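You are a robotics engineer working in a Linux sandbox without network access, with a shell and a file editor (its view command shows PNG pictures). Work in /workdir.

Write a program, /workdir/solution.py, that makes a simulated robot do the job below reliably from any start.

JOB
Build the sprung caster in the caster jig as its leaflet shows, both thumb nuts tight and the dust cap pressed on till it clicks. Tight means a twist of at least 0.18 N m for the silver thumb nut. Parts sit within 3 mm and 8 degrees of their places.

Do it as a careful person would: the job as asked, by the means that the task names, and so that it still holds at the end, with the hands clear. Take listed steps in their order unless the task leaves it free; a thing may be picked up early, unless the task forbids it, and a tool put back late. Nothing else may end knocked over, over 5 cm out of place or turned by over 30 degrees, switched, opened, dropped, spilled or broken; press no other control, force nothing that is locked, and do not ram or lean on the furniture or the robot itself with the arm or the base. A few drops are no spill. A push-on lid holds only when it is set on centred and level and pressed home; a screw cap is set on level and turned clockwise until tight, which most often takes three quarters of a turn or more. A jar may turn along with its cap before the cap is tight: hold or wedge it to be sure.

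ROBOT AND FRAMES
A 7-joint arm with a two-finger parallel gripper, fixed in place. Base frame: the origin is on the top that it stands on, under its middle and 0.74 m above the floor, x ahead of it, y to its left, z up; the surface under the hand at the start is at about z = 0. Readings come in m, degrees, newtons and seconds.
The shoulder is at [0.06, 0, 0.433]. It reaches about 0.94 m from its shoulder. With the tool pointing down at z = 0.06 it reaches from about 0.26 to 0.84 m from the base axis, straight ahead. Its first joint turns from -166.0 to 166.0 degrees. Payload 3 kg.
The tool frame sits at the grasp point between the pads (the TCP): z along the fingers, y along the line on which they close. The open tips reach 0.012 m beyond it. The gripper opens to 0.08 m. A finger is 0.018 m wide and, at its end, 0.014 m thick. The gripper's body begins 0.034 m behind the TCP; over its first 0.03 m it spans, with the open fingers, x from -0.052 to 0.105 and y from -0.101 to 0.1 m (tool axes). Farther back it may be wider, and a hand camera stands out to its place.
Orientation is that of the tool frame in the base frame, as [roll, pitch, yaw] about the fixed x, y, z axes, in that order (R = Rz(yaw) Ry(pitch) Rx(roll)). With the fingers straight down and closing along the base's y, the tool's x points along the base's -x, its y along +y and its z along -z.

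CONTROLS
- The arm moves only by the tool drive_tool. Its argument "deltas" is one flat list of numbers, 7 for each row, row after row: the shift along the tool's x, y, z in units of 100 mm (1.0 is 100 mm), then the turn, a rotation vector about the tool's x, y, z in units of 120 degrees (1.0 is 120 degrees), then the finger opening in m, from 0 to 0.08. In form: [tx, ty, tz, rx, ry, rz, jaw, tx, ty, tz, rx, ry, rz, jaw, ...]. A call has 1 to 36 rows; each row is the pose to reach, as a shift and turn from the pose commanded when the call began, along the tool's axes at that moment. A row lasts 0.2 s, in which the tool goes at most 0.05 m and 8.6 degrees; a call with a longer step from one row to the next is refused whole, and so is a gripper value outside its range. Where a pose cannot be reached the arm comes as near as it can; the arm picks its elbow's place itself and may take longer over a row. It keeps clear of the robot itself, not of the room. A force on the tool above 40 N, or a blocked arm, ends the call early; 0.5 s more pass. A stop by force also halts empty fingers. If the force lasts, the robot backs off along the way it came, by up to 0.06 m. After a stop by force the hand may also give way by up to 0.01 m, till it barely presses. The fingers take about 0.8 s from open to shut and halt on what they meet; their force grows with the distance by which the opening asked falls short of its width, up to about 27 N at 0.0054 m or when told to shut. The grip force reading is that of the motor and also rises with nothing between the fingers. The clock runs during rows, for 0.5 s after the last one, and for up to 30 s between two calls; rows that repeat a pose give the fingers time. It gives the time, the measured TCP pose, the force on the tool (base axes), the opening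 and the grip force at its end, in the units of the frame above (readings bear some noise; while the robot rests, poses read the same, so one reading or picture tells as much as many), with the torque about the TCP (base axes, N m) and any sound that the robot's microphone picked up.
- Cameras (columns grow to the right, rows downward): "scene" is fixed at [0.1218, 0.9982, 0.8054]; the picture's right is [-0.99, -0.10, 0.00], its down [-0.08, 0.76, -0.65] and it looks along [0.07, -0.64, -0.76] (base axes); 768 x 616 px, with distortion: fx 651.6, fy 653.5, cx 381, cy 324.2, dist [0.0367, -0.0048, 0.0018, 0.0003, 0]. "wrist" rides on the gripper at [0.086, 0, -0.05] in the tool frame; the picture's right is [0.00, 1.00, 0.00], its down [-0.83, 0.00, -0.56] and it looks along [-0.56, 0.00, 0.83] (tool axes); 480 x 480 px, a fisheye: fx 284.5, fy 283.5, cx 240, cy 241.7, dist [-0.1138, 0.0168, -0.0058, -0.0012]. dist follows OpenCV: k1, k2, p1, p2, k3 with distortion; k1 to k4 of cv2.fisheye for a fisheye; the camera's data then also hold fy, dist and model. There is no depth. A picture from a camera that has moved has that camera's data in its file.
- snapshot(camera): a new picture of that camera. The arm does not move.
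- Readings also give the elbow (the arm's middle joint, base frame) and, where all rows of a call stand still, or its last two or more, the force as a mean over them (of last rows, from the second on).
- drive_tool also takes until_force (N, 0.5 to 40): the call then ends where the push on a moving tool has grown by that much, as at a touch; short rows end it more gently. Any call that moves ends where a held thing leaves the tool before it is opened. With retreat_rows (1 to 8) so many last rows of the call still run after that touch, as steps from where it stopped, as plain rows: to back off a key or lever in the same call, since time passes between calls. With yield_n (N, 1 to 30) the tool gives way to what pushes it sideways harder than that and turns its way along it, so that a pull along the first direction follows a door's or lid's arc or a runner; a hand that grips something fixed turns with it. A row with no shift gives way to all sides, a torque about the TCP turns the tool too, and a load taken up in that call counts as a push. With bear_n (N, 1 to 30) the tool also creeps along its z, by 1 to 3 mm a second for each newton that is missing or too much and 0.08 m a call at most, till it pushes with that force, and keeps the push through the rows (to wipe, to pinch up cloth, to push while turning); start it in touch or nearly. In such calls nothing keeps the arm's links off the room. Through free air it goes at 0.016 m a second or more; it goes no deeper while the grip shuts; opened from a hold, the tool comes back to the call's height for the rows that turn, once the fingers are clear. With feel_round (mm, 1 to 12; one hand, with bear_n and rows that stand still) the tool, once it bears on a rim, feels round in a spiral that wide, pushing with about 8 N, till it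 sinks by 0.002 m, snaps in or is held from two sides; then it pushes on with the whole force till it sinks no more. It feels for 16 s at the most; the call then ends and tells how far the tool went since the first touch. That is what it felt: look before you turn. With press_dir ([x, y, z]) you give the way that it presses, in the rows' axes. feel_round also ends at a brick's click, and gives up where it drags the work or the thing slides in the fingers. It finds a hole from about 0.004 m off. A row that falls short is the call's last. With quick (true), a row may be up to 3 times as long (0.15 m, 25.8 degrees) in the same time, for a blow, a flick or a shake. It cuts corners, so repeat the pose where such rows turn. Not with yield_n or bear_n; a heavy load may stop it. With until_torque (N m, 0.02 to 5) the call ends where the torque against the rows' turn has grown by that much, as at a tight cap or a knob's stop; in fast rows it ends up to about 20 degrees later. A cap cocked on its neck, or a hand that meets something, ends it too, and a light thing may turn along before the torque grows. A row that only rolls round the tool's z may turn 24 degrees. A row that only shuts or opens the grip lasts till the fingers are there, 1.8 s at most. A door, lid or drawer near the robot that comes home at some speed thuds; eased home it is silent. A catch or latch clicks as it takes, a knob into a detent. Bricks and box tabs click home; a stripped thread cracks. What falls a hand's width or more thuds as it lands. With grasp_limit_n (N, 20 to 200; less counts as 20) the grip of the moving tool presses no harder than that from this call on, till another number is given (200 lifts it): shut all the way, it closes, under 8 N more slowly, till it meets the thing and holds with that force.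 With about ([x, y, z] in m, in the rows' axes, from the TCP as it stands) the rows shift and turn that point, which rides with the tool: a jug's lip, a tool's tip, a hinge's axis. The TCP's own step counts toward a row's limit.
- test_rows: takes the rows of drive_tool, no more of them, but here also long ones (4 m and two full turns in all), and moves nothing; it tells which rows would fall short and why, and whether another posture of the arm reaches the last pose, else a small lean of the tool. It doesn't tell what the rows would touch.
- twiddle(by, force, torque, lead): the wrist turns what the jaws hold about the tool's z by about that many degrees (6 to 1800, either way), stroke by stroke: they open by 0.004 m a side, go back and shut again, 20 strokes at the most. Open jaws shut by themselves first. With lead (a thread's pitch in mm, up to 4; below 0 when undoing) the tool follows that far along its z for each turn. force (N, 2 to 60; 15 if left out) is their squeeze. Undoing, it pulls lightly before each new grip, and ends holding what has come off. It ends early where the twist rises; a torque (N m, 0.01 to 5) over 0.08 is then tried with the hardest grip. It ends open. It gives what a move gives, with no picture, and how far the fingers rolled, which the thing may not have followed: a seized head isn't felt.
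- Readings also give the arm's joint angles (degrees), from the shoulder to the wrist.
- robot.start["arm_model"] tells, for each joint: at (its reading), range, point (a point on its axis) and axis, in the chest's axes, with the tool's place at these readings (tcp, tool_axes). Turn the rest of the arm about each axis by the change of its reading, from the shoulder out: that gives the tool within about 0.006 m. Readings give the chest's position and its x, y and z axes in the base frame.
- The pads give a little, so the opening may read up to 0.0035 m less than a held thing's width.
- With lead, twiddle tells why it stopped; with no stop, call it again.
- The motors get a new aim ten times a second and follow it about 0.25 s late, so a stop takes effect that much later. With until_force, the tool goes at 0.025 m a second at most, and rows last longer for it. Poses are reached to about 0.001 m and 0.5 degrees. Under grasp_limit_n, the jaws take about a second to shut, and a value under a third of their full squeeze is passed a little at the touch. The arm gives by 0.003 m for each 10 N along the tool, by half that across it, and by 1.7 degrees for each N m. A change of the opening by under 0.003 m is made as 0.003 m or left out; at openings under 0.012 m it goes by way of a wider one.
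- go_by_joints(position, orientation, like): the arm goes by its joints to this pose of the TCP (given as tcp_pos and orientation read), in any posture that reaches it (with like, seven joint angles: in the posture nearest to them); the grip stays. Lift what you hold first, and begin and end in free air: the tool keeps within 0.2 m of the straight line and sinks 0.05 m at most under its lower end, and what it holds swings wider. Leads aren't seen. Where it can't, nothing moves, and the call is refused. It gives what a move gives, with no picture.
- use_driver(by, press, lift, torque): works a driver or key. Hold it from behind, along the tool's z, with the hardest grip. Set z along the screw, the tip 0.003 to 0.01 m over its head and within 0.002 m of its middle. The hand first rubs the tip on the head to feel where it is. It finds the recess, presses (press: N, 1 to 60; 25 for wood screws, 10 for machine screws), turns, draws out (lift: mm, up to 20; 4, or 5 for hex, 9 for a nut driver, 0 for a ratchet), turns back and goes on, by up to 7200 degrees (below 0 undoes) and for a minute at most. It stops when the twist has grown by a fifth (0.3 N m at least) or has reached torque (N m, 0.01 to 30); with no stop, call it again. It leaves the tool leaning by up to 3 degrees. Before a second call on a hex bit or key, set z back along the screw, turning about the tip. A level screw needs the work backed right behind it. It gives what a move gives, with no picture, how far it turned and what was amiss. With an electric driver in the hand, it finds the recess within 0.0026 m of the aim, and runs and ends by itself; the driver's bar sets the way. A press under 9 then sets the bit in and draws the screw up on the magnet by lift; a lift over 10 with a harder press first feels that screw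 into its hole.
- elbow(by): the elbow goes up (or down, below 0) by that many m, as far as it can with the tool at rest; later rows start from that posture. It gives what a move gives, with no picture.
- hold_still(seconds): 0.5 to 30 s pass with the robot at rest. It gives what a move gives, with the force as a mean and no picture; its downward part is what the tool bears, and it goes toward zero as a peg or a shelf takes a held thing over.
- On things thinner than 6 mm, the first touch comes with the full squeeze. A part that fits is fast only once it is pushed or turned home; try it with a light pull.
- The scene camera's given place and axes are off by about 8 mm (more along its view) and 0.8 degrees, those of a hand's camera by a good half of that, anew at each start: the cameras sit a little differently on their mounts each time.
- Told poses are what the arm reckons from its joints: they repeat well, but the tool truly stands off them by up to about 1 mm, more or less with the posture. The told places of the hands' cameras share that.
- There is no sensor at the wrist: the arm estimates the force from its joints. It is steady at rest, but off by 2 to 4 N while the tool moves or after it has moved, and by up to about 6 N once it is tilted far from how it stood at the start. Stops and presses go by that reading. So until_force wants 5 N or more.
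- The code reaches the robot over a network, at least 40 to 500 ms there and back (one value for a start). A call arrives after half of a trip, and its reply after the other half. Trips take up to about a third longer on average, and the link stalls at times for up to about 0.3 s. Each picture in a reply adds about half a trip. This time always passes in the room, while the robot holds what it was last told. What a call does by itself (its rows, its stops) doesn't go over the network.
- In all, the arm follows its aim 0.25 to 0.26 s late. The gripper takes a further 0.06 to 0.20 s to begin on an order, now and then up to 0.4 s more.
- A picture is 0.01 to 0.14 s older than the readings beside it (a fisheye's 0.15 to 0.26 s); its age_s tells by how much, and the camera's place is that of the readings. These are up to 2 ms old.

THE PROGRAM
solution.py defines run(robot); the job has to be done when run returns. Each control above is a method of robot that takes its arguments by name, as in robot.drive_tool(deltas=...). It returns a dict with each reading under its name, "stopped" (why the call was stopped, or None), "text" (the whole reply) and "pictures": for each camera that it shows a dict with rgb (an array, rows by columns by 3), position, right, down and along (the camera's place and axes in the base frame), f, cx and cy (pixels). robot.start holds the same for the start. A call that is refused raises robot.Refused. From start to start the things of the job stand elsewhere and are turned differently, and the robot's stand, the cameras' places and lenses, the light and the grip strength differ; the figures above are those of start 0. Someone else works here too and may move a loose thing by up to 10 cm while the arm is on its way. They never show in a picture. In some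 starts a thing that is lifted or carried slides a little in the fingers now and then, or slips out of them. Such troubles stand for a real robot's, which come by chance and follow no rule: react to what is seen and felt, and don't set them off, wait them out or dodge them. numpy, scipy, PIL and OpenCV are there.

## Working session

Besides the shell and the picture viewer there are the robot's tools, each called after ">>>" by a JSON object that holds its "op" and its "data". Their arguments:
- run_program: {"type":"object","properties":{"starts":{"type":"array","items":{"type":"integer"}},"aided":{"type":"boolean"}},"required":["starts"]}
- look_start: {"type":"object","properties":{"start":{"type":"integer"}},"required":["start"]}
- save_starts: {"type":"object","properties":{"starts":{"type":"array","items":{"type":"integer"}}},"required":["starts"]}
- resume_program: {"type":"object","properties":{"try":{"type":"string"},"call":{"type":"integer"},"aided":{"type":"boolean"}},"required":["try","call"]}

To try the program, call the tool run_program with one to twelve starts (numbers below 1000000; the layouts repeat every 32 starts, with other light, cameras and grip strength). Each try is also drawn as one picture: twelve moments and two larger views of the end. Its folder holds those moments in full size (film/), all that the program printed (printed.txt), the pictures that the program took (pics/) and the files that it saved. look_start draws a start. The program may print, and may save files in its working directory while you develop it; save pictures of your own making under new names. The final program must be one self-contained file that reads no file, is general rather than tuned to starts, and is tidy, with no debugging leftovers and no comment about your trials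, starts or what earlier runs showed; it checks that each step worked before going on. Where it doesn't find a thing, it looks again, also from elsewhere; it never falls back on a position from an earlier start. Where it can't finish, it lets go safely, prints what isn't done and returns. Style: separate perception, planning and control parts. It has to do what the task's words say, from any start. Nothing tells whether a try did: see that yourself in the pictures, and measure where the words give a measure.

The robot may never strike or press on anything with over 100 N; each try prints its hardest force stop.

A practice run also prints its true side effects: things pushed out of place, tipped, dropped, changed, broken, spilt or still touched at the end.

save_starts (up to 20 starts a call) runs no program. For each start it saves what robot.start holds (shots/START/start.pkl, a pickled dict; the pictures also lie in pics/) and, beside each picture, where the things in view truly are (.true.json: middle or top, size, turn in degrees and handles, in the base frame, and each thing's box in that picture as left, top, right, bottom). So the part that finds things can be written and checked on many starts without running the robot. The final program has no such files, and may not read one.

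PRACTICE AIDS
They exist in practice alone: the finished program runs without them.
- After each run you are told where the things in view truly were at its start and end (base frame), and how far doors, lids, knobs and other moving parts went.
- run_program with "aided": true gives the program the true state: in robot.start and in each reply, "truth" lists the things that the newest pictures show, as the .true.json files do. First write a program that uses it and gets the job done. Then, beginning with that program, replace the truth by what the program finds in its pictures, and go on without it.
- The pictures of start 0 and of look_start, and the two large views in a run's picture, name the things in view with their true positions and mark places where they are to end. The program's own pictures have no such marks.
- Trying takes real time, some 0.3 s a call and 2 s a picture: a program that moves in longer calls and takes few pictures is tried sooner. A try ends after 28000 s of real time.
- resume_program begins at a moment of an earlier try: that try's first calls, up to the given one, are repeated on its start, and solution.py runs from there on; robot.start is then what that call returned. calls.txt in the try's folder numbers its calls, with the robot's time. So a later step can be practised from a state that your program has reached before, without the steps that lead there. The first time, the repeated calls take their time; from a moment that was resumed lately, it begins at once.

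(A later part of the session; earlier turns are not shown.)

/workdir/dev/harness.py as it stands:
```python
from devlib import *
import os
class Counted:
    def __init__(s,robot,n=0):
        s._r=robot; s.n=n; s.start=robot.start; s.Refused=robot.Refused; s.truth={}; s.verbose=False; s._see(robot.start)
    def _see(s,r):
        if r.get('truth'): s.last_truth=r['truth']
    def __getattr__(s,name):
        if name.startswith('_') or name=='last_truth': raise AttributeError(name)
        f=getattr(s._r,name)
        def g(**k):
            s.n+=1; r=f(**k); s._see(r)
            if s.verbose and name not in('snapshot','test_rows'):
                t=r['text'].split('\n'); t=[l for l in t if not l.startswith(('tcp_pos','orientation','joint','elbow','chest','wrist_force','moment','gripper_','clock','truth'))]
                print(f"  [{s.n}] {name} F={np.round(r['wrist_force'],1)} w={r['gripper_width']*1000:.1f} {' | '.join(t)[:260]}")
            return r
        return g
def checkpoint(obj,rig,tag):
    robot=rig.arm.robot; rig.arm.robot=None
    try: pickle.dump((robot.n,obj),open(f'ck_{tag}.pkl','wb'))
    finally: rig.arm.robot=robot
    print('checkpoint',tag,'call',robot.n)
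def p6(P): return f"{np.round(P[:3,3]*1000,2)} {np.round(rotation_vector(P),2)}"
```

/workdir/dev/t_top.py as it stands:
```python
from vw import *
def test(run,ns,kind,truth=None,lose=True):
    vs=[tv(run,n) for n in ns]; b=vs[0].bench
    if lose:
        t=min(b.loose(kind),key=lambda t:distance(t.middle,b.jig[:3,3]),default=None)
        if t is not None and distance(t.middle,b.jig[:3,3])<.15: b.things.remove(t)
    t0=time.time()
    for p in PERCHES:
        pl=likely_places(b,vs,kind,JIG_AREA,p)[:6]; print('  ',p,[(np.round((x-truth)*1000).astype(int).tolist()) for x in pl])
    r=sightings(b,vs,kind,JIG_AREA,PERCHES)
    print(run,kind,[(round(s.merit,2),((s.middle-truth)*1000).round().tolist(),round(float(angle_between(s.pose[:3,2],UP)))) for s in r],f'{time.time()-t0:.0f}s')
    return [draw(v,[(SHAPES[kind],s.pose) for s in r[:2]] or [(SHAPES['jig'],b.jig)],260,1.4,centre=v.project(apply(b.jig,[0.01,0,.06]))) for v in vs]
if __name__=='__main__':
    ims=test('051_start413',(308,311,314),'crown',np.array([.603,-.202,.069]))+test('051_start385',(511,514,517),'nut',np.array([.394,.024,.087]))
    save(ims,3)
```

```bash
cd /workdir; ls; wc -l src/*; cat src/80_scout.py
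```

```text
dev
pics
runs
shots
solution.py
src
start0
   231 src/10_geometry.py
   199 src/15_models.py
   208 src/20_view.py
    37 src/25_hand_view.py
    71 src/30_plan_view.py
   222 src/40_bench.py
   234 src/42_finding.py
    83 src/44_tracking.py
    38 src/45_seats.py
    85 src/50_kinematics.py
    71 src/55_clearance.py
   177 src/60_routes.py
   333 src/65_grips.py
   139 src/67_hauls.py
    97 src/70_arm.py
   130 src/75_rig.py
   171 src/80_scout.py
   266 src/85_handler.py
   180 src/90_job.py
  2972 total


# =============================================================================
# Control: looking for things
# =============================================================================

class Scout:
    """Finds things with the cameras and keeps the record of the bench up to date."""

    WHOLE_BENCH = (-0.46, 0.6, BENCH_FRONT, 0.3)
    HOME = 0.0035

    def __init__(self, rig):
        self.rig = rig

    def _spot_jig(self):
        """The jig's pose from the better of the two cameras' pictures, or None."""
        found = []
        for view in (View(self.rig.arm.picture("scene")), self.rig.snap()):
            where, support = find_jig(view, pose(view.at_height(view.centre, 0)), 0.35, 180)
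            top = view.at_height(view.project(apply(where, UP * JIG_TOP * MM)), JIG_TOP * MM)
            found.append((support, shift(*top[:2]) @ turn("z", heading(where[:3, 0]))))
        support, where = max(found, key=lambda f: f[0])
        return where if support > 0.4 else None

    def find_jig(self):
        """Find and measure the jig; if it doesn't show, draw the hand back and look other ways."""
        rig, arm = self.rig, self.rig.arm
        bearing = arm.kinematics.bearing(arm.tool[:3, 3])
        for twist in (None, 0, 70, -70, 130):
            if twist is not None:
                aloft = arm.kinematics.aloft(bearing, twist)
                arm.move(moved(arm.aim, (aloft - arm.aim)[2, 3] * UP))
                arm.move(aloft, rest=2)
            jig = self._spot_jig()
            if jig is not None:
                rig.bench = Bench(jig)
                if rig.calibrate():
                    return
        raise Setback("the jig can't be found")

    def survey(self):
        bench = self.rig.bench
        views = list(self.rig.sweep(bench.spots(WORK_AREA), 0.33))
        if views:
            take_stock(bench, views)

    def inspect(self, thing):
        """Close pictures that bear the part out, with its pose renewed from them, or None."""
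        rig, bench = self.rig, self.rig.bench
        view, board = rig.look(thing.middle), bench.board_under(thing)
        if board is not None:
            track_board(bench, view, board)
        middle = thing.middle
        views = [bench.focus(view, middle)]
        if thing.steady and track(thing, views, 16):
            return views
        facing = heading(-rig.arm.aim[:3, 0]) + (-80 if rig.arm.kinematics.twist(rig.arm.aim) > 30 else 80)
        views.append(bench.focus(rig.look(middle, facing, 0.15, 35), middle))
        found = [Sighting(bench, views, thing.kind, thing.pose), examine(bench, views, thing.kind, middle)]
        sighting = max(filter(None, found), key=lambda s: s.merit)
        if sighting.merit < 0.45:
            return None
        thing.pose, thing.steady = sighting.pose, sighting.flat
        return views

    def inspect_board(self, board):
        if not track_board(self.rig.bench, self.rig.look(board.middle, range_=0.22), board):
            self.survey()

    def inspect_host(self, seat):
        """Measure the seat from above, and make sure that the caster still lies in the jig."""
        rig, bench = self.rig, self.rig.bench
        for swing in (0, 90, 90):
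            view = rig.look(bench.home(seat)[0][:3, 3], heading(-rig.arm.aim[:3, 0]) + swing, 0.15)
            if track_assembly(bench, view, seat):
                return
        raise Impasse("the caster no longer lies in the jig")

    def _found_on_peg(self, kind):
        """Look whether a ring that slipped as it was lifted has dropped back onto its peg."""
        bench = self.rig.bench
        for board, place in bench.emptied_pegs(kind):
            with suppress(Setback):
                view = self.rig.look(apply(board.pose, place[:3, 3]))
                track_board(bench, view, board)
                thing = Thing(kind, board.pose @ place)
                if not bench.is_doubted(thing) and sits_on_peg(thing, bench.focus(view, thing.middle)):
                    bench.things.append(thing)
                    return True
        return False

    def _sightings(self, kind, zoom):
        """Sightings of such parts: round the place where one was last seen, on top of the caster, then farther afield."""
        rig, bench = self.rig, self.rig.bench

        def swept(area, range_):
            views = list(rig.sweep(bench.spots(area), range_ / zoom))
            return sightings(bench, views, kind, area) if views else []

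        if kind in bench.last_seen:
            yield from swept(bench.area_round(bench.last_seen[kind], 0.15), 0.22)
            top = apply(bench.jig, 0.06 * UP)
            views = [rig.look(top, rig.arm.kinematics.bearing(top) + twist, 0.2 / zoom, 20) for twist in (-70, 20, 110)]
            yield from sightings(bench, views, kind, JIG_AREA, PERCHES)
        yield from swept(WORK_AREA, 0.25)
        yield from swept(self.WHOLE_BENCH, 0.33)

    def search(self, kind, zoom=1.0):
        """Look for the missing parts of this kind."""
        bench, doubtful = self.rig.bench, []
        if self._found_on_peg(kind):
            return
        for sighting in self._sightings(kind, zoom):
            thing = Thing(kind, sighting.pose, steady=False)
            with suppress(Setback):
                if bench.is_doubted(thing):
                    doubtful.append(thing)
                elif self.inspect(thing):
                    bench.things.append(thing)
            if bench.missing(kind) <= 0:
                return
        bench.things += doubtful[:1]

    def locate(self, kind):
        """A loose part of this kind, freshly seen from close by, and the pictures of it."""
        bench = self.rig.bench
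        for thing in bench.loose(kind):
            if len(thing.failed_grips) > 2:
                bench.doubt(thing)
        for attempt in range(4):
            if bench.missing(kind) > 0:
                self.search(kind)
            if not bench.loose(kind):
                self.search(kind, zoom=1.2)
            if not bench.loose(kind):
                raise Impasse(f"no {kind} can be found")
            thing = min(bench.loose(kind), key=lambda t: distance(t.middle, bench.jig[:3, 3]))
            views = self.inspect(thing)
            if views:
                return thing, views
            if attempt == 0:
                self.survey()
            else:
                bench.lose(thing, thing.middle)
        raise Setback(f"no {kind} shows clearly")

    def check(self, thing, seat):
        """Tell whether the part that was just let go is home, and give the pictures that show it."""
        rig, bench = self.rig, self.rig.bench
        middle = apply(bench.home(seat)[0], thing.shape.middle)
        thing.pose, views = bench.home(seat)[0], []
        for attempt in range(3):
            if attempt:
                view = rig.look(middle, heading(-rig.arm.aim[:3, 0]) + 90, 0.15, 35)
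            else:
                view = rig.look(middle, range_=0.15) if seat.host == "crown" else rig.snap()
                track_assembly(bench, view.behind(thing.shape, thing.pose), seat)
            views.append(bench.focus(view, middle))
            gap, where, support = gap_in_seat(bench, views, seat)
            if support > 0.45 and (gap < self.HOME or attempt):
                break
        else:
            bench.lose(thing, middle)
            self.search(thing.kind)
            if support < 0.35 or bench.missing(thing.kind) <= 0:
                raise Setback(f"the {seat.name} doesn't show in its seat")
            bench.things.append(thing)
        thing.steady = gap < self.HOME
        thing.pose = moved(where, -gap * bench.home(seat)[1]) if thing.steady else where
        return thing.steady, views
```

```bash
cd /workdir/dev; cat build.py; cat tracing.py; cat t_top2.py
```

```text
"""python build.py [dev|noscrew|final]: write /workdir/solution.py"""
import glob,sys
mode=sys.argv[1]
if mode=='final':
    text=open('/workdir/dev/header.txt').read()+''.join(open(f).read() for f in sorted(glob.glob('/workdir/src/*.py')))
else:
    text="import sys\nsys.path.insert(0,'/workdir/dev')\nfrom tracing import *\n"+{'drops':"no_screwing()\ndropping()\n",'noscrew':"no_screwing()\n",'probe':"probing()\nno_screwing(['pivot nut'])\n",'onenut':"no_screwing(['pivot nut'])\n"}.get(mode,"")+"run=traced_run\n"
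open('/workdir/solution.py','w').write(text)
"""dev only: logs what the job does, saves views and checkpoints"""
import lib
from harness import *
import traceback,resource
import ctypes; _c=ctypes.CDLL("libc.so.6"); _c.mallopt(-3,1<<20); _c.mallopt(-1,8<<20)
LOG=[]; STATE={}
T0=time.time()
def log(*a):
    R=STATE['R']; print(f"[{R.n} t{STATE['rig'].arm.reading['clock']:.0f}]",*a,file=STATE['f'],flush=True)
def mm(v): return np.round(np.asarray(v)*1000,1)
def dp(A,B,shape=None):
    m=np.zeros(3) if shape is None else shape.middle
    return f"d{mm(apply(B,m)-apply(A,m))} r{np.round(rotation_vector(B@inverse(A)),1)}"
def tru(kind,near):
    c=[t for t in getattr(STATE['R'],'last_truth',[]) if KINDS.get(t['name'])==kind]
    if not c: return ''
    t=min(c,key=lambda t:distance(t['centre'],near)); return f" TRUE{mm(t['centre']-near)} tilt {t['tilt']}"
def wrap(owner,name,after=None,before=None):
    f=getattr(owner,name)
    def g(*a,**k):
        b=before(*a,**k) if before else None
        t=time.time()
        try: r=f(*a,**k)
        except Setback as e:
            if after: log(name,'!!',e)
            raise
        if after:
            m=after(r,b,*a,**k)
            if m is not None: log(name,m,f'({time.time()-t:.0f}s)' if time.time()-t>8 else '')
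        return r
    setattr(owner,name,g)
def vn(views): return 'v'+','.join(str(getattr(v,'number','?')) for v in views)
def snapped(v,b,rig):
    v.number=STATE['R'].n; point=STATE.pop('point',None)
    pickle.dump(dict(tool=v.tool,width=rig.arm.width,corr=rig.correction,point=point,jig=rig.bench and rig.bench.jig,colour=rig.bench and rig.bench.colour,
        held=rig.held and rig.held.kind,in_hand=rig.in_hand,things=rig.bench and [(t.kind,t.pose,t.seat and t.seat.name,t is rig.held) for t in rig.bench.things]),open(f'v{v.number:03d}.pkl','wb'))
def unblocked(v):
    import copy; v=copy.copy(v); v.blockers=v.blockers[:-1]; return v
def no_screwing(names=("axle nut","pivot nut")):
    """dev: leave the nuts on top of their studs, to save real time"""
    real=Handler.screw; Handler.screw=lambda h,s:True if s.name in names else real(h,s)
    for s in SEATS:
        if s.name in names and s.bottom: s.place=moved(s.place,UP*s.bottom); s.lead-=s.bottom; s.bottom=0.
def install():
    if STATE.get('installed'): return
    STATE['installed']=1
    wrap(Rig,'snap',snapped)
    wrap(Rig,'look',None,lambda rig,point,*a,**k:STATE.update(point=point))
    wrap(Rig,'calibrate',lambda r,b,rig:f'{r} {p6(rig.correction)}')
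    wrap(Rig,'travel',lambda r,b,rig,goal,onward=():None if r else f'NO WAY to {mm(goal[:3,3])} twist {rig.arm.kinematics.twist(goal):.0f} lean {angle_between(goal[:3,2],-UP):.0f}')
    real_test=Counted.__getattr__
    def spy(s,name):
        f=real_test(s,name)
        if name!='test_rows': return f
        def g(**k):
            r=f(**k)
            if 'would fall short' in r['text']: log('test_rows',np.degrees(STATE['rig'].arm.joints).round(),len(k['deltas'])//7,r['text'][18:170])
            return r
        return g
    Counted.__getattr__=spy
    wrap(Arm,'go_by_joints',lambda r,b,arm,t,j:f'{r} {mm(t[:3,3])} {b} -> {np.degrees(arm.joints).round()}',lambda arm,t,j:np.degrees(arm.joints).round())
    wrap(Rig,'_unwind',lambda r,*a:str(r)); wrap(Scout,'_found_on_peg',lambda r,b,s,k:f'{k} {r}'); wrap(lib,'sits_on_peg',lambda r,b,t,v:f'{vn([v])} {r} {support_for(t.shape,v,t.pose):.2f}')
    wrap(Arm,'drive',lambda r,b,arm,path,**k:None if not r and not arm.reading.get('heard') else f"{str(r)[:70]} F{arm.force} w{arm.width*1000:.1f} {k} {arm.reading.get('heard') or ''} {[l for l in arm.reading['text'].splitlines() if 'hardest' in l]}")
    wrap(Arm,'act',lambda r,b,arm,c,**k:None if c=='go_by_joints' and not r['stopped'] else f"{c} {r.get('fingers rolled')} {r['stopped']} z{arm.tool[2,3]*1000:.1f} j7 {np.degrees(arm.joints[6]):.0f} {r.get('heard') or ''}")
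    wrap(lib,'take_stock',lambda r,b,bench,views:vn(views)+' '+'; '.join(f'{t.kind} {mm(t.middle)}{tru(t.kind,t.middle)}' for t in bench.things if t.holder is None and t.seat is None))
    wrap(lib,'sightings',lambda r,b,bench,views,kind,area,*p:f"{kind}{'^'*len(p)} {vn(views)[:24]} {[(round(float(s.merit),2),mm(s.middle).round().tolist()) for s in r]}")
    wrap(lib,'track',lambda r,b,t,views,*a:f"{t.kind} {vn(views)} {r} {dp(b,t.pose,t.shape)} s{support_for(t.shape,views[-1],t.pose):.2f}{tru(t.kind,t.middle)}",lambda t,*a:t.pose)
    wrap(Scout,'inspect',lambda r,b,s,t:f"{t.kind} {r and vn(r)} {dp(b,t.pose,t.shape)} at {mm(t.middle)} tilt {angle_between(t.pose[:3,2],UP):.0f} steady {t.steady} s{r and round(fit(t.shape,r,t.pose,(.1,)*6,(2,))[1],2)}{tru(t.kind,t.middle)}",lambda s,t:t.pose)
    wrap(lib,'track_assembly',lambda r,b,bench,view,seat:f"{vn([view])} {dp(b,bench.pose_of(seat.host))} {STATE.pop('sup','')}",lambda bench,view,seat:(STATE.pop('sup',''),bench.pose_of(seat.host))[1])
    wrap(lib,'track_together',lambda r,b,*a:STATE.update(sup=STATE.get('sup','')+str(r)[0]))
    wrap(Handler,'_feel',lambda r,b,h,seat:f"{r} gap {h._gap(seat)*1000:.1f} {dp(b,h.arm.tool)} "+' | '.join(l for l in h.arm.reading['text'].splitlines() if not l.startswith(('tcp_pos','orientation','joint','elbow','chest','moment','gripper_','clock','truth')))[:300],lambda h,s:h.arm.tool)
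    wrap(lib,'track_in_hand',lambda r,b,shape,view,ih,sp:None if sp[0]!=1 else f"{vn([view])} {dp(ih,r[0],shape)} s{r[1]:.2f}"+tru(STATE['rig'].held.kind,apply(view.tool@r[0],shape.middle)))
    wrap(lib,'gap_in_seat',lambda r,b,bench,views,seat:f"{seat.name} {vn(views)} gap {r[0]*1000:.1f} {dp(bench.home(seat)[0],r[1])} s{r[2]:.2f}{tru(seat.kind,apply(r[1],SHAPES[seat.kind].middle))}")
    wrap(Handler,'grasp',lambda r,b,h,t,g,v:f"{t.kind} {r} style {g.style} w{h.arm.width*1000:.1f} twist {h.arm.kinematics.twist(h.arm.tool):.0f} lean {angle_between(h.arm.tool[:3,2],-UP):.0f}")
    wrap(Handler,'push',lambda r,b,h,seat:f"{seat.name} {r} gap {h._gap(seat)*1000:.1f} short {h.short*1000:.0f} twist {h.arm.kinematics.twist(h.arm.tool):.0f} F{h.arm.force}")
    wrap(Handler,'tamp',lambda r,b,h,t:f'{r*1000:.1f} of {len(t)}')
    wrap(Handler,'park',lambda r,b,h,*a:'done')
    wrap(Handler,'_tighten',lambda r,b,h:f'{r:.3f} now {h.arm.twisting:.3f}')
    wrap(Handler,'haul',lambda r,b,h,bd,hl:f'{bd.kind} {r} w{hl.grip.width*1000:.0f} plan {mm(hl.shifts[-1])} {dp(b,bd.pose)}',lambda h,bd,hl:bd.pose)
    wrap(lib,'track_board',lambda r,b,bench,v,bd:f'{bd.kind} {vn([v])} {r} {dp(b,bd.pose)}',lambda bench,v,bd:bd.pose)
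    wrap(Handler,'_look_at_load',lambda r,b,h:f"{vn([r])} {dp(b,h.rig.in_hand,h.rig.held.shape)} s{support_for(h.rig.held.shape,unblocked(r),r.tool@h.rig.in_hand):.2f}",lambda h:h.rig.in_hand)
    wrap(Handler,'_check_hold',lambda *a:None)
    wrap(Handler,'_descend',lambda r,b,h,tool,**k:f'lag {mm((h.arm.tool-tool)[:3,3])} aim {mm((h.arm.aim-tool)[:3,3])} F{h.arm.force}')
    wrap(Obstacles,'way_out',lambda r,b,o,tool,*a:None if r is None else dp(tool,r))
    def ck(job,seat):
        try: pickle.dump((R.n,job,SEATS),open(f'ck{SEATS.index(seat):02d}.pkl','wb'))
        finally: job.rig.arm.robot=R
    def budget(scout,kind,**z):
        STATE['searches']=STATE.get('searches',0)+1
        if STATE['searches']>STATE.get('most_searches',8): raise RuntimeError('too many searches')
    wrap(Scout,'search',lambda r,b,s,k,**z:k,budget)
    wrap(Job,'fill',lambda *a:None,ck)
    wrap(Job,'_make_way',lambda *a:'done'); wrap(Job,'_put_aside',lambda r,b,j,t:f'{t.kind} {r}')
def begin(robot,job=None,n=0):
    install(); R=STATE['R']=Counted(robot,n); STATE['f']=open('log.txt','a')
    if job is None: job=Job(R)
    job.rig.arm.robot=R; STATE['rig']=job.rig
    return job
def traced_run(robot):
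    t0=time.time(); job=begin(robot); Job.__init__=lambda s,r:s.__dict__.update(job.__dict__)
    try: lib.run(STATE['R'])
    except Exception: log(traceback.format_exc()); print(traceback.format_exc()[-300:])
    log('END'); print(f'real {time.time()-t0:.0f}s cpu {time.process_time():.0f}s')
def resumed(robot,path):
    n,job,seats=pickle.load(open(path,'rb')); SEATS[:]=seats
    for t in job.rig.bench.things: t.shape=SHAPES[t.kind]
    return begin(robot,job,n)
def probing():
    """dev (aided): log the nut's true turn against the twist asked for"""
    def yaw(h):
        h.rig.snap(); c=[t for t in STATE['R'].last_truth if 'nut' in t['name']]
        t=min(c,key=lambda t:distance(t['centre'],h.arm.tool[:3,3])); return f"yaw {t['yaw']} z{t['centre'][2]}"
    def screw(h,seat):
        arm=h.arm
        for _ in range(6):
            arm.act("twiddle", by=720, force=25, torque=0.22, lead=1.25)
            if arm.reading['stopped']: break
        log('PROBE first',yaw(h))
        for T in (0.22,0.3,0.4):
            arm.act("twiddle", by=60, force=25, torque=T, lead=1.25); log('PROBE twiddle',T,arm.reading.get('fingers rolled'),arm.reading['stopped'],yaw(h))
        for T in (0.3,0.6):
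            arm.jaw, wrist = arm.width, np.degrees(arm.joints[6])
            arm.move(arm.aim @ turn("z", min(wrist, 50) - wrist)); m0=arm.twisting
            arm.grip(0); m1=arm.twisting; a=arm.tool
            stop=arm.drive([arm.aim @ turn("z", a) for a in range(2, 31, 2)], until_torque=T); m2=arm.twisting
            r=rotation_vector(inverse(a)@arm.tool)[2]; gf=arm.reading['gripper_force']
            arm.grip(h.grip.loose); log('PROBE hard',T,f'turned {r:.1f} stop {bool(stop)} m {m0:.2f} {m1:.2f} {m2:.2f} {arm.twisting:.2f} gf {gf}',yaw(h))
        arm.grip(0); ms=[arm.twisting]
        for k in range(5): arm.drive([arm.aim @ turn("z", a) for a in (1,2,3)]); ms.append(arm.twisting)
        arm.grip(h.grip.loose); log('PROBE steps',np.round(ms+[arm.twisting],2),yaw(h))
        return True
    Handler.screw=screw
def dropping(chance=.22,seed=0):
    """dev stress test: let go of carried parts at random, as a slip would"""
    STATE['most_searches']=16
    real_lift,real_drive,real_line=Handler.lift,Arm.drive,Handler._look_at_load
    def lift(h):
        if 'rng' not in STATE: STATE['rng']=np.random.default_rng(int(abs(h.arm.tool[:3,3].sum())*1e7)+seed)
        rng=STATE['rng']; STATE['drop']=None
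        if rng.uniform()<chance and STATE.get('drops',0)<5: STATE['drop']=int(rng.choice([1,2,3,4]) if rng.uniform()<.35 else rng.integers(8,24)); STATE['loose']=h.grip.loose
        return real_lift(h)
    def drive(arm,path,**k):
        n=STATE.get('drop')
        if n is None or STATE['rig'].held is None: return real_drive(arm,path,**k)
        if n>=len(path): STATE['drop']=n-len(path); return real_drive(arm,path,**k)
        STATE['drop']=None; STATE['drops']=STATE.get('drops',0)+1; deltas=np.reshape(arm._deltas(list(path[:n+1])+[path[min(n+j,len(path)-1)] for j in (1,2)]),(-1,7)); deltas[n:,6]=STATE['loose']
        arm.act('drive_tool',deltas=deltas.ravel().tolist()); heard=arm.reading.get('heard'); real_drive(arm,[arm.aim]*4)
        log('DROPPED',STATE['rig'].held.kind,mm(arm.tool[:3,3]),heard); return 'injected slip'
    def look(h): STATE['drop']=None; return real_line(h)
    Handler.lift,Arm.drive,Handler._look_at_load=lift,drive,look
from t_top import *
run='051_start413'; tr=np.array([.615,-.201,.094])
ims=test(run,(318,333,393),'crown',tr,False)+test(run,(308,311,314),'crown',tr,False)+test('051_start385',(511,514,517),'nut',np.array([.394,.024,.087]))
save(ims,3)
```

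```bash
cd /workdir; cat src/42_finding.py src/44_tracking.py src/45_seats.py
```

```text
# =============================================================================
# Perception: finding the boards, the leaflet and the parts
# =============================================================================

# A hue is (log red / green, log blue / green), reckoned from that of the bare bench.
HUES = {"bench": (0, 0), "grey": (0.14, -0.11), "wood": (0.29, -0.37), "red": (0.65, -0.15),
        "yellow": (0.33, -0.75), "green": (-0.35, -0.4)}
COLOUR_OF = {"studded leg": "red", "plain leg": "red", "wheel": "yellow", "spacer": "yellow", "bumper": "green"}
WORK_AREA, JIG_AREA = (-0.46, 0.46, -0.25, 0.28), (-0.09, 0.11, -0.07, 0.07)
# Heights over the jig at which a dropped part may have come to rest on the caster.
PERCHES = (0.012, 0.028, 0.044, 0.06)


def bench_colour(bench, views):
    points = bench.spots(WORK_AREA)
    return np.median(np.vstack([sample(view.rgb, view.project(points[view.sees(points)])) for view in views]), 0)


def tones(bench, view):
    """For each pixel whether it is paler than the bench, and the index of the nearest of the hues."""
    if view.tones is None:
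        log = np.log((cv2.GaussianBlur(view.rgb.astype(np.float32), (0, 0), 1.0) + 6) / (bench.colour + 6))
        hues = log[..., ::2] - log[..., 1:2]
        view.tones = log.mean(2) > 0.12, np.argmin([((hues - hue) ** 2).sum(2) for hue in HUES.values()], 0).astype(np.uint8)
    return view.tones


def coloured(bench, view, colour):
    return tones(bench, view)[1] == list(HUES).index(colour)


def find_rectangle(bench, views, masks, height, size, area, sides=(1, 1, 1, 1)):
    """The pose of a rectangle that the masks fill, and that they do not overstep at its chosen sides."""
    chart = Chart(bench.jig[:3, 3], 0.65, 0.005)
    image, allowed = chart.merge(views, [mask - 0.5 for mask in masks], height), bench.within(area, chart.points(0))
    window, half, found = Chart((0, 0), np.hypot(*size) / 2 + 0.02, chart.cell), np.array(size) / 2, []
    for facing in heading(bench.jig[:3, 0]) + np.arange(-90, 90, 3):
        x, y, _ = np.moveaxis(apply(turn("z", -facing), window.points(0)), -1, 0)
        beyond = np.array([-x - half[0], x - half[0], -y - half[1], y - half[1]])
        inside, rim = beyond.max(0) < 0, (beyond.max(0) < 0.02) & (np.array(sides)[beyond.argmax(0)] > 0)
        template = inside / inside.sum() - (rim & ~inside) / (rim & ~inside).sum()
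        _, score, _, spot = cv2.minMaxLoc(cv2.filter2D(image, -1, template), allowed.astype(np.uint8))
        found.append((score, shift(*chart.place(spot)) @ turn("z", facing)))
    return max(found, key=lambda f: f[0])[1]


def find_leaflet(bench, views):
    """The leaflet's pose, from its lower edge."""
    pale = [tones(bench, view)[0] & coloured(bench, view, "grey") for view in views]
    strip = find_rectangle(bench, views, pale, 0.002, (0.42, 0.03), (-0.15, 0.25, 0.15, 0.36), (1, 1, 1, 0))
    return fit(SHAPES["leaflet"], views, strip @ shift(y=0.0965 - 0.015), (15, 10, 0, 0, 0, 3), (12, 8, 6, 4, 3))


def find_board(bench, views, kind):
    """A kitting board's pose and the support for it."""
    loaded = Shape().add(SHAPES[kind], np.eye(4))
    for k, (part, place) in enumerate(KIT[kind]):
        if (kind, k) not in bench.empty_holders:
            loaded.add(SHAPES[part], place)
    wood = [coloured(bench, view, "wood") for view in views]
    for other in bench.boards():
        if other.kind != kind:
            wood = [mask > view.silhouette(other.shape, other.pose) for mask, view in zip(wood, views)]
    rough = find_rectangle(bench, views, wood, 0.01, np.ptp(SHAPES[kind].points, axis=0)[:2], (-0.42, 0.42, -0.25, 0.25))
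    rough, _ = fit(SHAPES[kind], views, rough, (8, 8, 0, 0, 0, 3), (8, 6, 4))
    return max((fit(loaded, views, rough @ turn("z", a), (3, 3, 0, 0, 0, 1), (3, 2)) for a in (0, 180)), key=lambda f: f[1])


@lru_cache(None)
def resting_ups(kind):
    """The directions, in its own axes, that can point up while a part that is not round lies on a flat floor."""
    normals, heights = hull_faces(kind)
    ups = []
    for up in (settled(kind, -normal) for normal in normals[np.argsort(heights)]):
        if all(angle_between(up, other) > 30 for other in ups):
            ups.append(up)
    return ups


@lru_cache(None)
def attitudes(kind):
    """Turns that cover the ways in which the part may lie, also propped on the edge of something."""
    if kind in ROUND:
        rings = [(0, 1), (25, 6), (48, 10), (70, 12), (90, 16), (110, 12), (132, 10), (155, 6), (180, 1)]
        rings = rings[:5] if kind in END_FOR_END else rings
        return [turn("z", 360 * k / count) @ turn("y", tilt) for tilt, count in rings for k in range(count)]
    return [turn("z", facing) @ turn_onto(up, UP) for up in resting_ups(kind) for facing in range(0, 360, 10)]


def set_on_floor(bench, shape, attitude, place):
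    """The pose with this attitude and its middle over the place, with its lowest point on the floor there."""
    lowest = ((shape.points - shape.middle) @ attitude[2, :3]).min()
    return pose((*place[:2], bench.floor(place[:2]) - lowest), attitude[:3, :3]) @ pose(-shape.middle)


def signs_of(bench, view, kind, on_caster):
    """Where the picture has this kind's colour or, if it has none to speak of, edges; known things are left out."""
    known = np.zeros_like(view.usable)
    for shape, where, is_floor in bench.scenery(on_caster):
        known |= view.silhouette(shape, where, first_body=is_floor)
        if is_floor:
            index, pixel, _, _ = edges_in_view(shape, view, inverse(view.pose) @ where)
            ends = view.project(apply(where, shape.points[index, None] + shape.spans[index, None] * [[-0.5], [0.5]]))
            cv2.polylines(known, ends.round().astype(np.int32), False, 1)
    by_colour = kind in COLOUR_OF and not on_caster
    signs = coloured(bench, view, COLOUR_OF[kind]) if by_colour else np.clip(view.edge_maps().max(0) / 255 - 0.15, 0, 1)
    return signs * (cv2.dilate(known | (view.usable == 0), np.ones((7, 7))) == 0)


def likely_places(bench, views, kind, area, perch):
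    """Points at which a part of this kind may lie, that far above the floor, the likeliest first."""
    x0, x1, y0, y1 = area
    chart = Chart(apply(bench.jig, [(x0 + x1) / 2, (y0 + y1) / 2, 0]), np.hypot(x1 - x0, y1 - y0) / 2, 0.004)
    heights = bench.floor(chart.places) + 0.01 + perch
    size = min(SHAPES[kind].radius, 0.01 if perch else 0.03) / chart.cell
    merged = chart.merge(views, [signs_of(bench, view, kind, perch > 0) for view in views], heights)
    merged = cv2.GaussianBlur(merged * bench.within(area, chart.points(0)), (0, 0), size / 2)
    peaks = (merged == ndimage.maximum_filter(merged, int(2 * size) + 1)) & (merged > 0.08)
    return chart.points(heights)[peaks][np.argsort(-merged[peaks])]


def best_shift(shape, view, where, reach):
    """Slide the shape's outline over the picture. Returns the score and the pose, at the same height, of the best match."""
    _, pixel, normal, weight = edges_in_view(shape, view, inverse(view.pose) @ where)
    if len(pixel) < 8:
        return 0.0, where
    maps, thin = view.edge_maps(), slice(None, None, len(pixel) // 120 + 1)
    direction = np.round(np.arctan2(normal[thin, 1], normal[thin, 0]) / (np.pi / 8)).astype(int) % 8
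    steps = np.arange(-reach, reach + 1, 1 + reach // 9)
    column, row = (np.clip(np.round(pixel[thin, k, None]).astype(int) + steps, 0, maps.shape[2 - k] - 1) for k in (0, 1))
    nearness = maps[direction[:, None, None], row[:, :, None], column[:, None, :]]
    score = np.tensordot(weight[thin] / weight[thin].sum() / 255, nearness, 1)
    down, across = np.unravel_index(score.argmax(), score.shape)
    middle = apply(where, shape.middle)
    matched = view.at_height(view.project(middle) + (steps[across], steps[down]), middle[2])
    return float(score.max()), moved(where, matched - middle)


def colour_share(bench, views, kind, where):
    """How much of the part's silhouette has the part's colour."""
    masks = [view.silhouette(SHAPES[kind], where) & view.usable for view in views]
    colours = [COLOUR_OF[kind]] if kind in COLOUR_OF else ["grey", "bench"]
    hits = [(coloured(bench, view, colour) & mask).sum() for view, mask in zip(views, masks) for colour in colours]
    return sum(hits) / (sum(mask.sum() for mask in masks) + 1)


def lying_flat(bench, kind, where):
    """The nearest pose in which the part rests squarely on the floor, or None if it is far from any."""
    shape, up = SHAPES[kind], where[2, :3]
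    rest = settled(kind, up)
    if kind in ROUND:
        rest = apply(turn(np.cross(UP, up) + 1e-9, angle_between(rest, UP)), UP)
    flat = set_on_floor(bench, shape, where @ turn_onto(rest, up), apply(where, shape.middle))
    close = angle_between(up, rest) < 15 and distance(apply(flat, shape.middle), apply(where, shape.middle)) < 0.005
    return flat if close else None


class Sighting:
    """A pose in which the pictures show a part, how well they bear it out, and whether it rests squarely."""

    def __init__(self, bench, views, kind, guess):
        shape = SHAPES[kind]
        self.pose, self.support = fit(shape, views, guess, (6, 6, 4, 10, 10, 10), (6, 5, 4, 3, 2, 2), slack=0.2)
        flat = lying_flat(bench, kind, self.pose)
        self.flat = False
        if flat is not None:
            flat, support = fit(shape, views, flat, (4, 4, 0, 0, 0, 8), (4, 3, 2, 2), slack=0.2)
            may_be_propped = np.ptp(bench.floor(apply(flat, shape.points))) > 0
            if support > self.support * (0.95 if may_be_propped else 0.72):
                self.pose, self.support, self.flat = flat, support, True
        self.middle = apply(self.pose, shape.middle)
        outline = apply(self.pose, shape.points)
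        sunk = bench.floor(outline).min() - outline[:, 2].min()
        self.merit = (self.support + 0.08 * self.flat) * min(1.0, colour_share(bench, views, kind, self.pose) / 0.4)
        self.merit *= np.interp(sunk, (0.002, 0.012), (1, 0.3))


def shows_well(view, point):
    return view.sees(point[None])[0] and angle_between(view.eye - point, UP) < 50


def match_attitudes(bench, view, kind, place):
    """The poses about that place whose outlines suit one picture best."""
    shape = SHAPES[kind]
    reach = int(np.clip(0.7 * shape.radius * view.focal[0] / distance(view.eye, place), 5, 30))
    guesses = [set_on_floor(bench, shape, attitude, place) for attitude in attitudes(kind)]
    guesses = [moved(where, UP * max(place[2] - 0.01 - apply(where, shape.middle)[2], 0)) for where in guesses]
    matches = [best_shift(shape, view, where, reach) for where in guesses]
    matches = sorted(matches, key=lambda match: -match[0])[:3]
    if kind not in ROUND:
        tilts = [turn((np.cos(a), np.sin(a), 0), 7 * k) for k in (1, 2, 3) for a in np.arange(6 * k) * np.pi / 3 / k]
        middle = apply(matches[0][1], shape.middle)
        tilted = [best_shift(shape, view, turned_about(middle, tilt, matches[0][1]), reach // 2) for tilt in tilts]
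        matches = matches[:2] + sorted(tilted, key=lambda match: -match[0])[:2]
    return [where for score, where in matches if score > 0.15]


def examine(bench, views, kind, place):
    """The best sighting of a part of this kind about that place, or None."""
    views = sorted((view for view in views if shows_well(view, place)), key=lambda view: distance(view.eye, place))[:3]
    guesses = [where for view in views[:2] for where in match_attitudes(bench, view, kind, place)]
    return max((Sighting(bench, views, kind, where) for where in guesses), key=lambda s: s.merit, default=None)


def sightings(bench, views, kind, area, perches=(0,)):
    """Sightings of parts of this kind that are not on record, the most convincing first."""
    places = [place for perch in perches for place in likely_places(bench, views, kind, area, perch)[:bench.missing(kind) + 4]]
    found = [s for s in (examine(bench, views, kind, place) for place in places) if s is not None and s.merit > 0.35]
    solids = bench.solids(bench.boards())
    found = [s for s in found if Relief(bench.jig, solids, 0.004, ceiling=s.middle[2] + 0.006).under(s.middle) < s.middle[2] - 0.002]
    found.sort(key=lambda s: -s.merit)
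    return [s for k, s in enumerate(found) if all(distance(s.middle, other.middle) > SHAPES[kind].radius for other in found[:k])]


def take_stock(bench, views):
    """Renew the record of all that is not yet fitted, from pictures of the whole bench."""
    bench.colour = bench_colour(bench, views)
    bench.things = bench.fitted()
    leaflet, support = find_leaflet(bench, views)
    if support > 0.25:
        bench.things.append(Thing("leaflet", leaflet))
        for view in views:
            view.blockers.append((SHAPES["leaflet"], leaflet))
    for kind, holders in KIT.items():
        board, support = find_board(bench, views, kind)
        if support > 0.35:
            parts = [Thing(part, board @ place, holder=(kind, k)) for k, (part, place) in enumerate(holders)]
            bench.things += [Thing(kind, board)] + [part for part in parts if part.holder not in bench.empty_holders]
    for kind in sorted({seat.kind for seat in SEATS}, key=lambda kind: -SHAPES[kind].radius):
        if bench.missing(kind) > 0:
            found = [s for s in sightings(bench, views, kind, WORK_AREA) if s.merit > 0.5]
            bench.things += [Thing(kind, s.pose, steady=False) for s in found[:bench.missing(kind)]]


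# =============================================================================
# Perception: following parts whose pose is roughly known
# =============================================================================

def support_for(shape, view, where):
    """How well one picture bears out the shape in just this pose."""
    return fit(shape, [view], where, (0.5,) * 6, (2,), slack=0.2)[1]


def track(thing, views, reach=0):
    """Refine a loose part's pose, which may be that many pixels out. Tells whether the newest picture allows it to be there."""
    shape, view = thing.shape, views[-1]
    if edges_in_view(shape, view, inverse(view.pose) @ thing.pose)[3].sum() < 12:
        return not reach
    spread = (5, 5, 0.7, 0.5, 0.5, 4) if thing.steady else (4, 4, 2, 3, 3, 4)
    guesses = [(thing.pose, (3, 2, 2)), (best_shift(shape, view, thing.pose, reach or 6)[1], (5, 4, 3, 2, 2))]
    found, overall = zip(*(fit(shape, views, guess, spread, reaches, slack=0.3) for guess, reaches in guesses))
    newest = [support_for(shape, view, where) for where in found]
    if max(newest) < (0.4 if reach else 0.3):
        return False
    thing.pose = found[int(newest[1] + overall[1] > newest[0] + overall[0] + 0.05)]
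    return True


def sits_on_peg(thing, view):
    """Refine the pose of a ring that may be on its peg. Tells whether the picture shows more than the bare peg."""
    thing.pose, support = fit(thing.shape, [view], thing.pose, (1, 1, 0.5, 0.5, 0.5, 1), (2, 2), slack=0.2)
    return support > 0.52


def track_together(things, view, spread, reach):
    """Renew the poses of things that move as one and may be that many pixels out. Tells whether the picture bears them out."""
    whole, base = Shape(), things[0].pose
    for thing in things:
        whole.add(thing.shape, inverse(base) @ thing.pose)
    near = fit(whole, [view], base, spread, (4, 3, 2, 2), slack=0.3)
    far = fit(whole, [view], best_shift(whole, view, base, reach)[1], spread, (6, 4, 3, 2, 2), slack=0.3)
    where, support = far if far[1] > near[1] + 0.03 else near
    for thing in things if support > 0.4 else ():
        thing.pose = where @ inverse(base) @ thing.pose
    return support > 0.4


def track_board(bench, view, board):
    return track_together([board] + bench.riders(board), view, (5, 5, 0, 0, 0, 3), 16)


def track_assembly(bench, view, seat):
    """Renew the pose of what carries this seat, and tell whether it shows. The leg has play in the jig, and the crown on its stud."""
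    parts = sorted(bench.fitted(), key=lambda thing: SEATS.index(thing.seat))
    shows = not parts or track_together(parts, view, (2, 2, 0.1, 0.1, 0.1, 2), 8)
    if seat.host == "crown":
        on_crown = [thing for thing in parts if "crown" in (thing.kind, thing.seat.host)]
        view.blockers += [(thing.shape, thing.pose) for thing in parts if thing not in on_crown]
        track_together(on_crown, view, (0.5, 0.5, 0.1, 0.1, 0.1, 2), 2)
    return shows


def track_in_hand(shape, view, in_hand, spread):
    """A held part's pose in the tool's frame, and the support for it."""
    where, support = fit(shape, [view], view.tool @ in_hand, spread, (5, 4, 3, 2, 2), view.tool, 0.3)
    return inverse(view.tool) @ where, support


def slid_in_hand(shape, view, in_hand):
    """The likeliest pose in the tool's frame of a part that may have slid or tipped between the pads, and the support for it."""
    guesses = [shift(x, 0, z) @ turn("y", tip) @ in_hand
               for x in (0, -0.003, 0.003) for z in (0, 0.003, 0.006, 0.01) for tip in (0, -8, 8)]
    guesses.sort(key=lambda guess: -best_shift(shape, view, view.tool @ guess, 2)[0])
    return max((track_in_hand(shape, view, guess, (1.5, 0.3, 2, 0.3, 5, 0.3)) for guess in guesses[:5]), key=lambda f: f[1])


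def gap_in_seat(bench, views, seat):
    """How far a part stands out of this seat, its pose, and the support for that."""
    home, way = bench.home(seat)
    axes, found = frame((0, 0, 0), way), []
    for gap in np.arange(0, seat.lead + 0.003, 0.003):
        where, support = fit(SHAPES[seat.kind], views, pose(way * gap) @ home, (0.4, 0.4, 1.5, 0.3, 0.3, 2), (3, 2, 2), axes, 0.2)
        found.append((support + 0.1 * (gap == 0), where, support))
    _, where, support = max(found, key=lambda f: f[0])
    return float((where - home)[:3, 3] @ way), where, support


# =============================================================================
# The leaflet: which part goes where, in which order
# =============================================================================

class Seat:
    """A part's place on the thing that takes it.

    The part comes in against the direction "way" (in the host's axes), first meets its stud "lead" mm
    before it is home, and may be let go up to "drop" mm short, to slide down by itself. A push of
    "force" newtons brings it to "bottom" mm from home, while the host may give by "play" mm.
    A ring that may stick is pressed down afterwards, till the fingertips are "top" mm above its place.
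    """

    def __init__(self, name, kind, host, place, lead, drop=0.0, way=UP, bottom=0.0, play=2.0, force=8.0, top=0.0):
        self.name, self.kind, self.host, self.way = name, kind, host, np.array(way, float)
        self.place = pose(np.array(place) * MM) @ (np.eye(4) if self.way[2] else ALONG_X)
        self.lead, self.drop, self.bottom, self.play, self.top = np.array([lead, drop, bottom, play, top]) * MM
        self.force = force


SEATS = [
    Seat("studded leg", "studded leg", "jig", (-31.1, -1.4, JIG_TOP), 9),
    Seat("lower spacer", "spacer", "studded leg", (*AXLE, 10), 57, 40),
    Seat("lower bearing", "bearing", "studded leg", (*AXLE, 17.5), 49, 35),
    Seat("crush tube", "tube", "studded leg", (*AXLE, 26), 42, 25),
    Seat("wheel", "wheel", "studded leg", (*AXLE, 26), 52),
    Seat("upper bearing", "bearing", "studded leg", (*AXLE, 34.5), 32, 10, top=6.5),
    Seat("upper spacer", "spacer", "studded leg", (*AXLE, 42), 25, 12, top=4),
    Seat("crown", "crown", "studded leg", (*PIVOT, 6), 57),
    Seat("bumper", "bumper", "studded leg", (*PIN, 25.5), 46.5, 15),
    Seat("plain leg", "plain leg", "studded leg", (*AXLE, 46), 17),
    Seat("axle nut", "nut", "studded leg", (*AXLE, 60), 11, bottom=7),
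    Seat("pivot nut", "nut", "studded leg", (*PIVOT, 60), 11, bottom=7),
    Seat("barrel", "barrel", "crown", (61, 0, STEM_HEIGHT), 46, way=(1, 0, 0), play=10, force=14),
    Seat("dust cap", "cap", "crown", (88, 0, STEM_HEIGHT), 10, way=(1, 0, 0), bottom=3, play=3),
]
```

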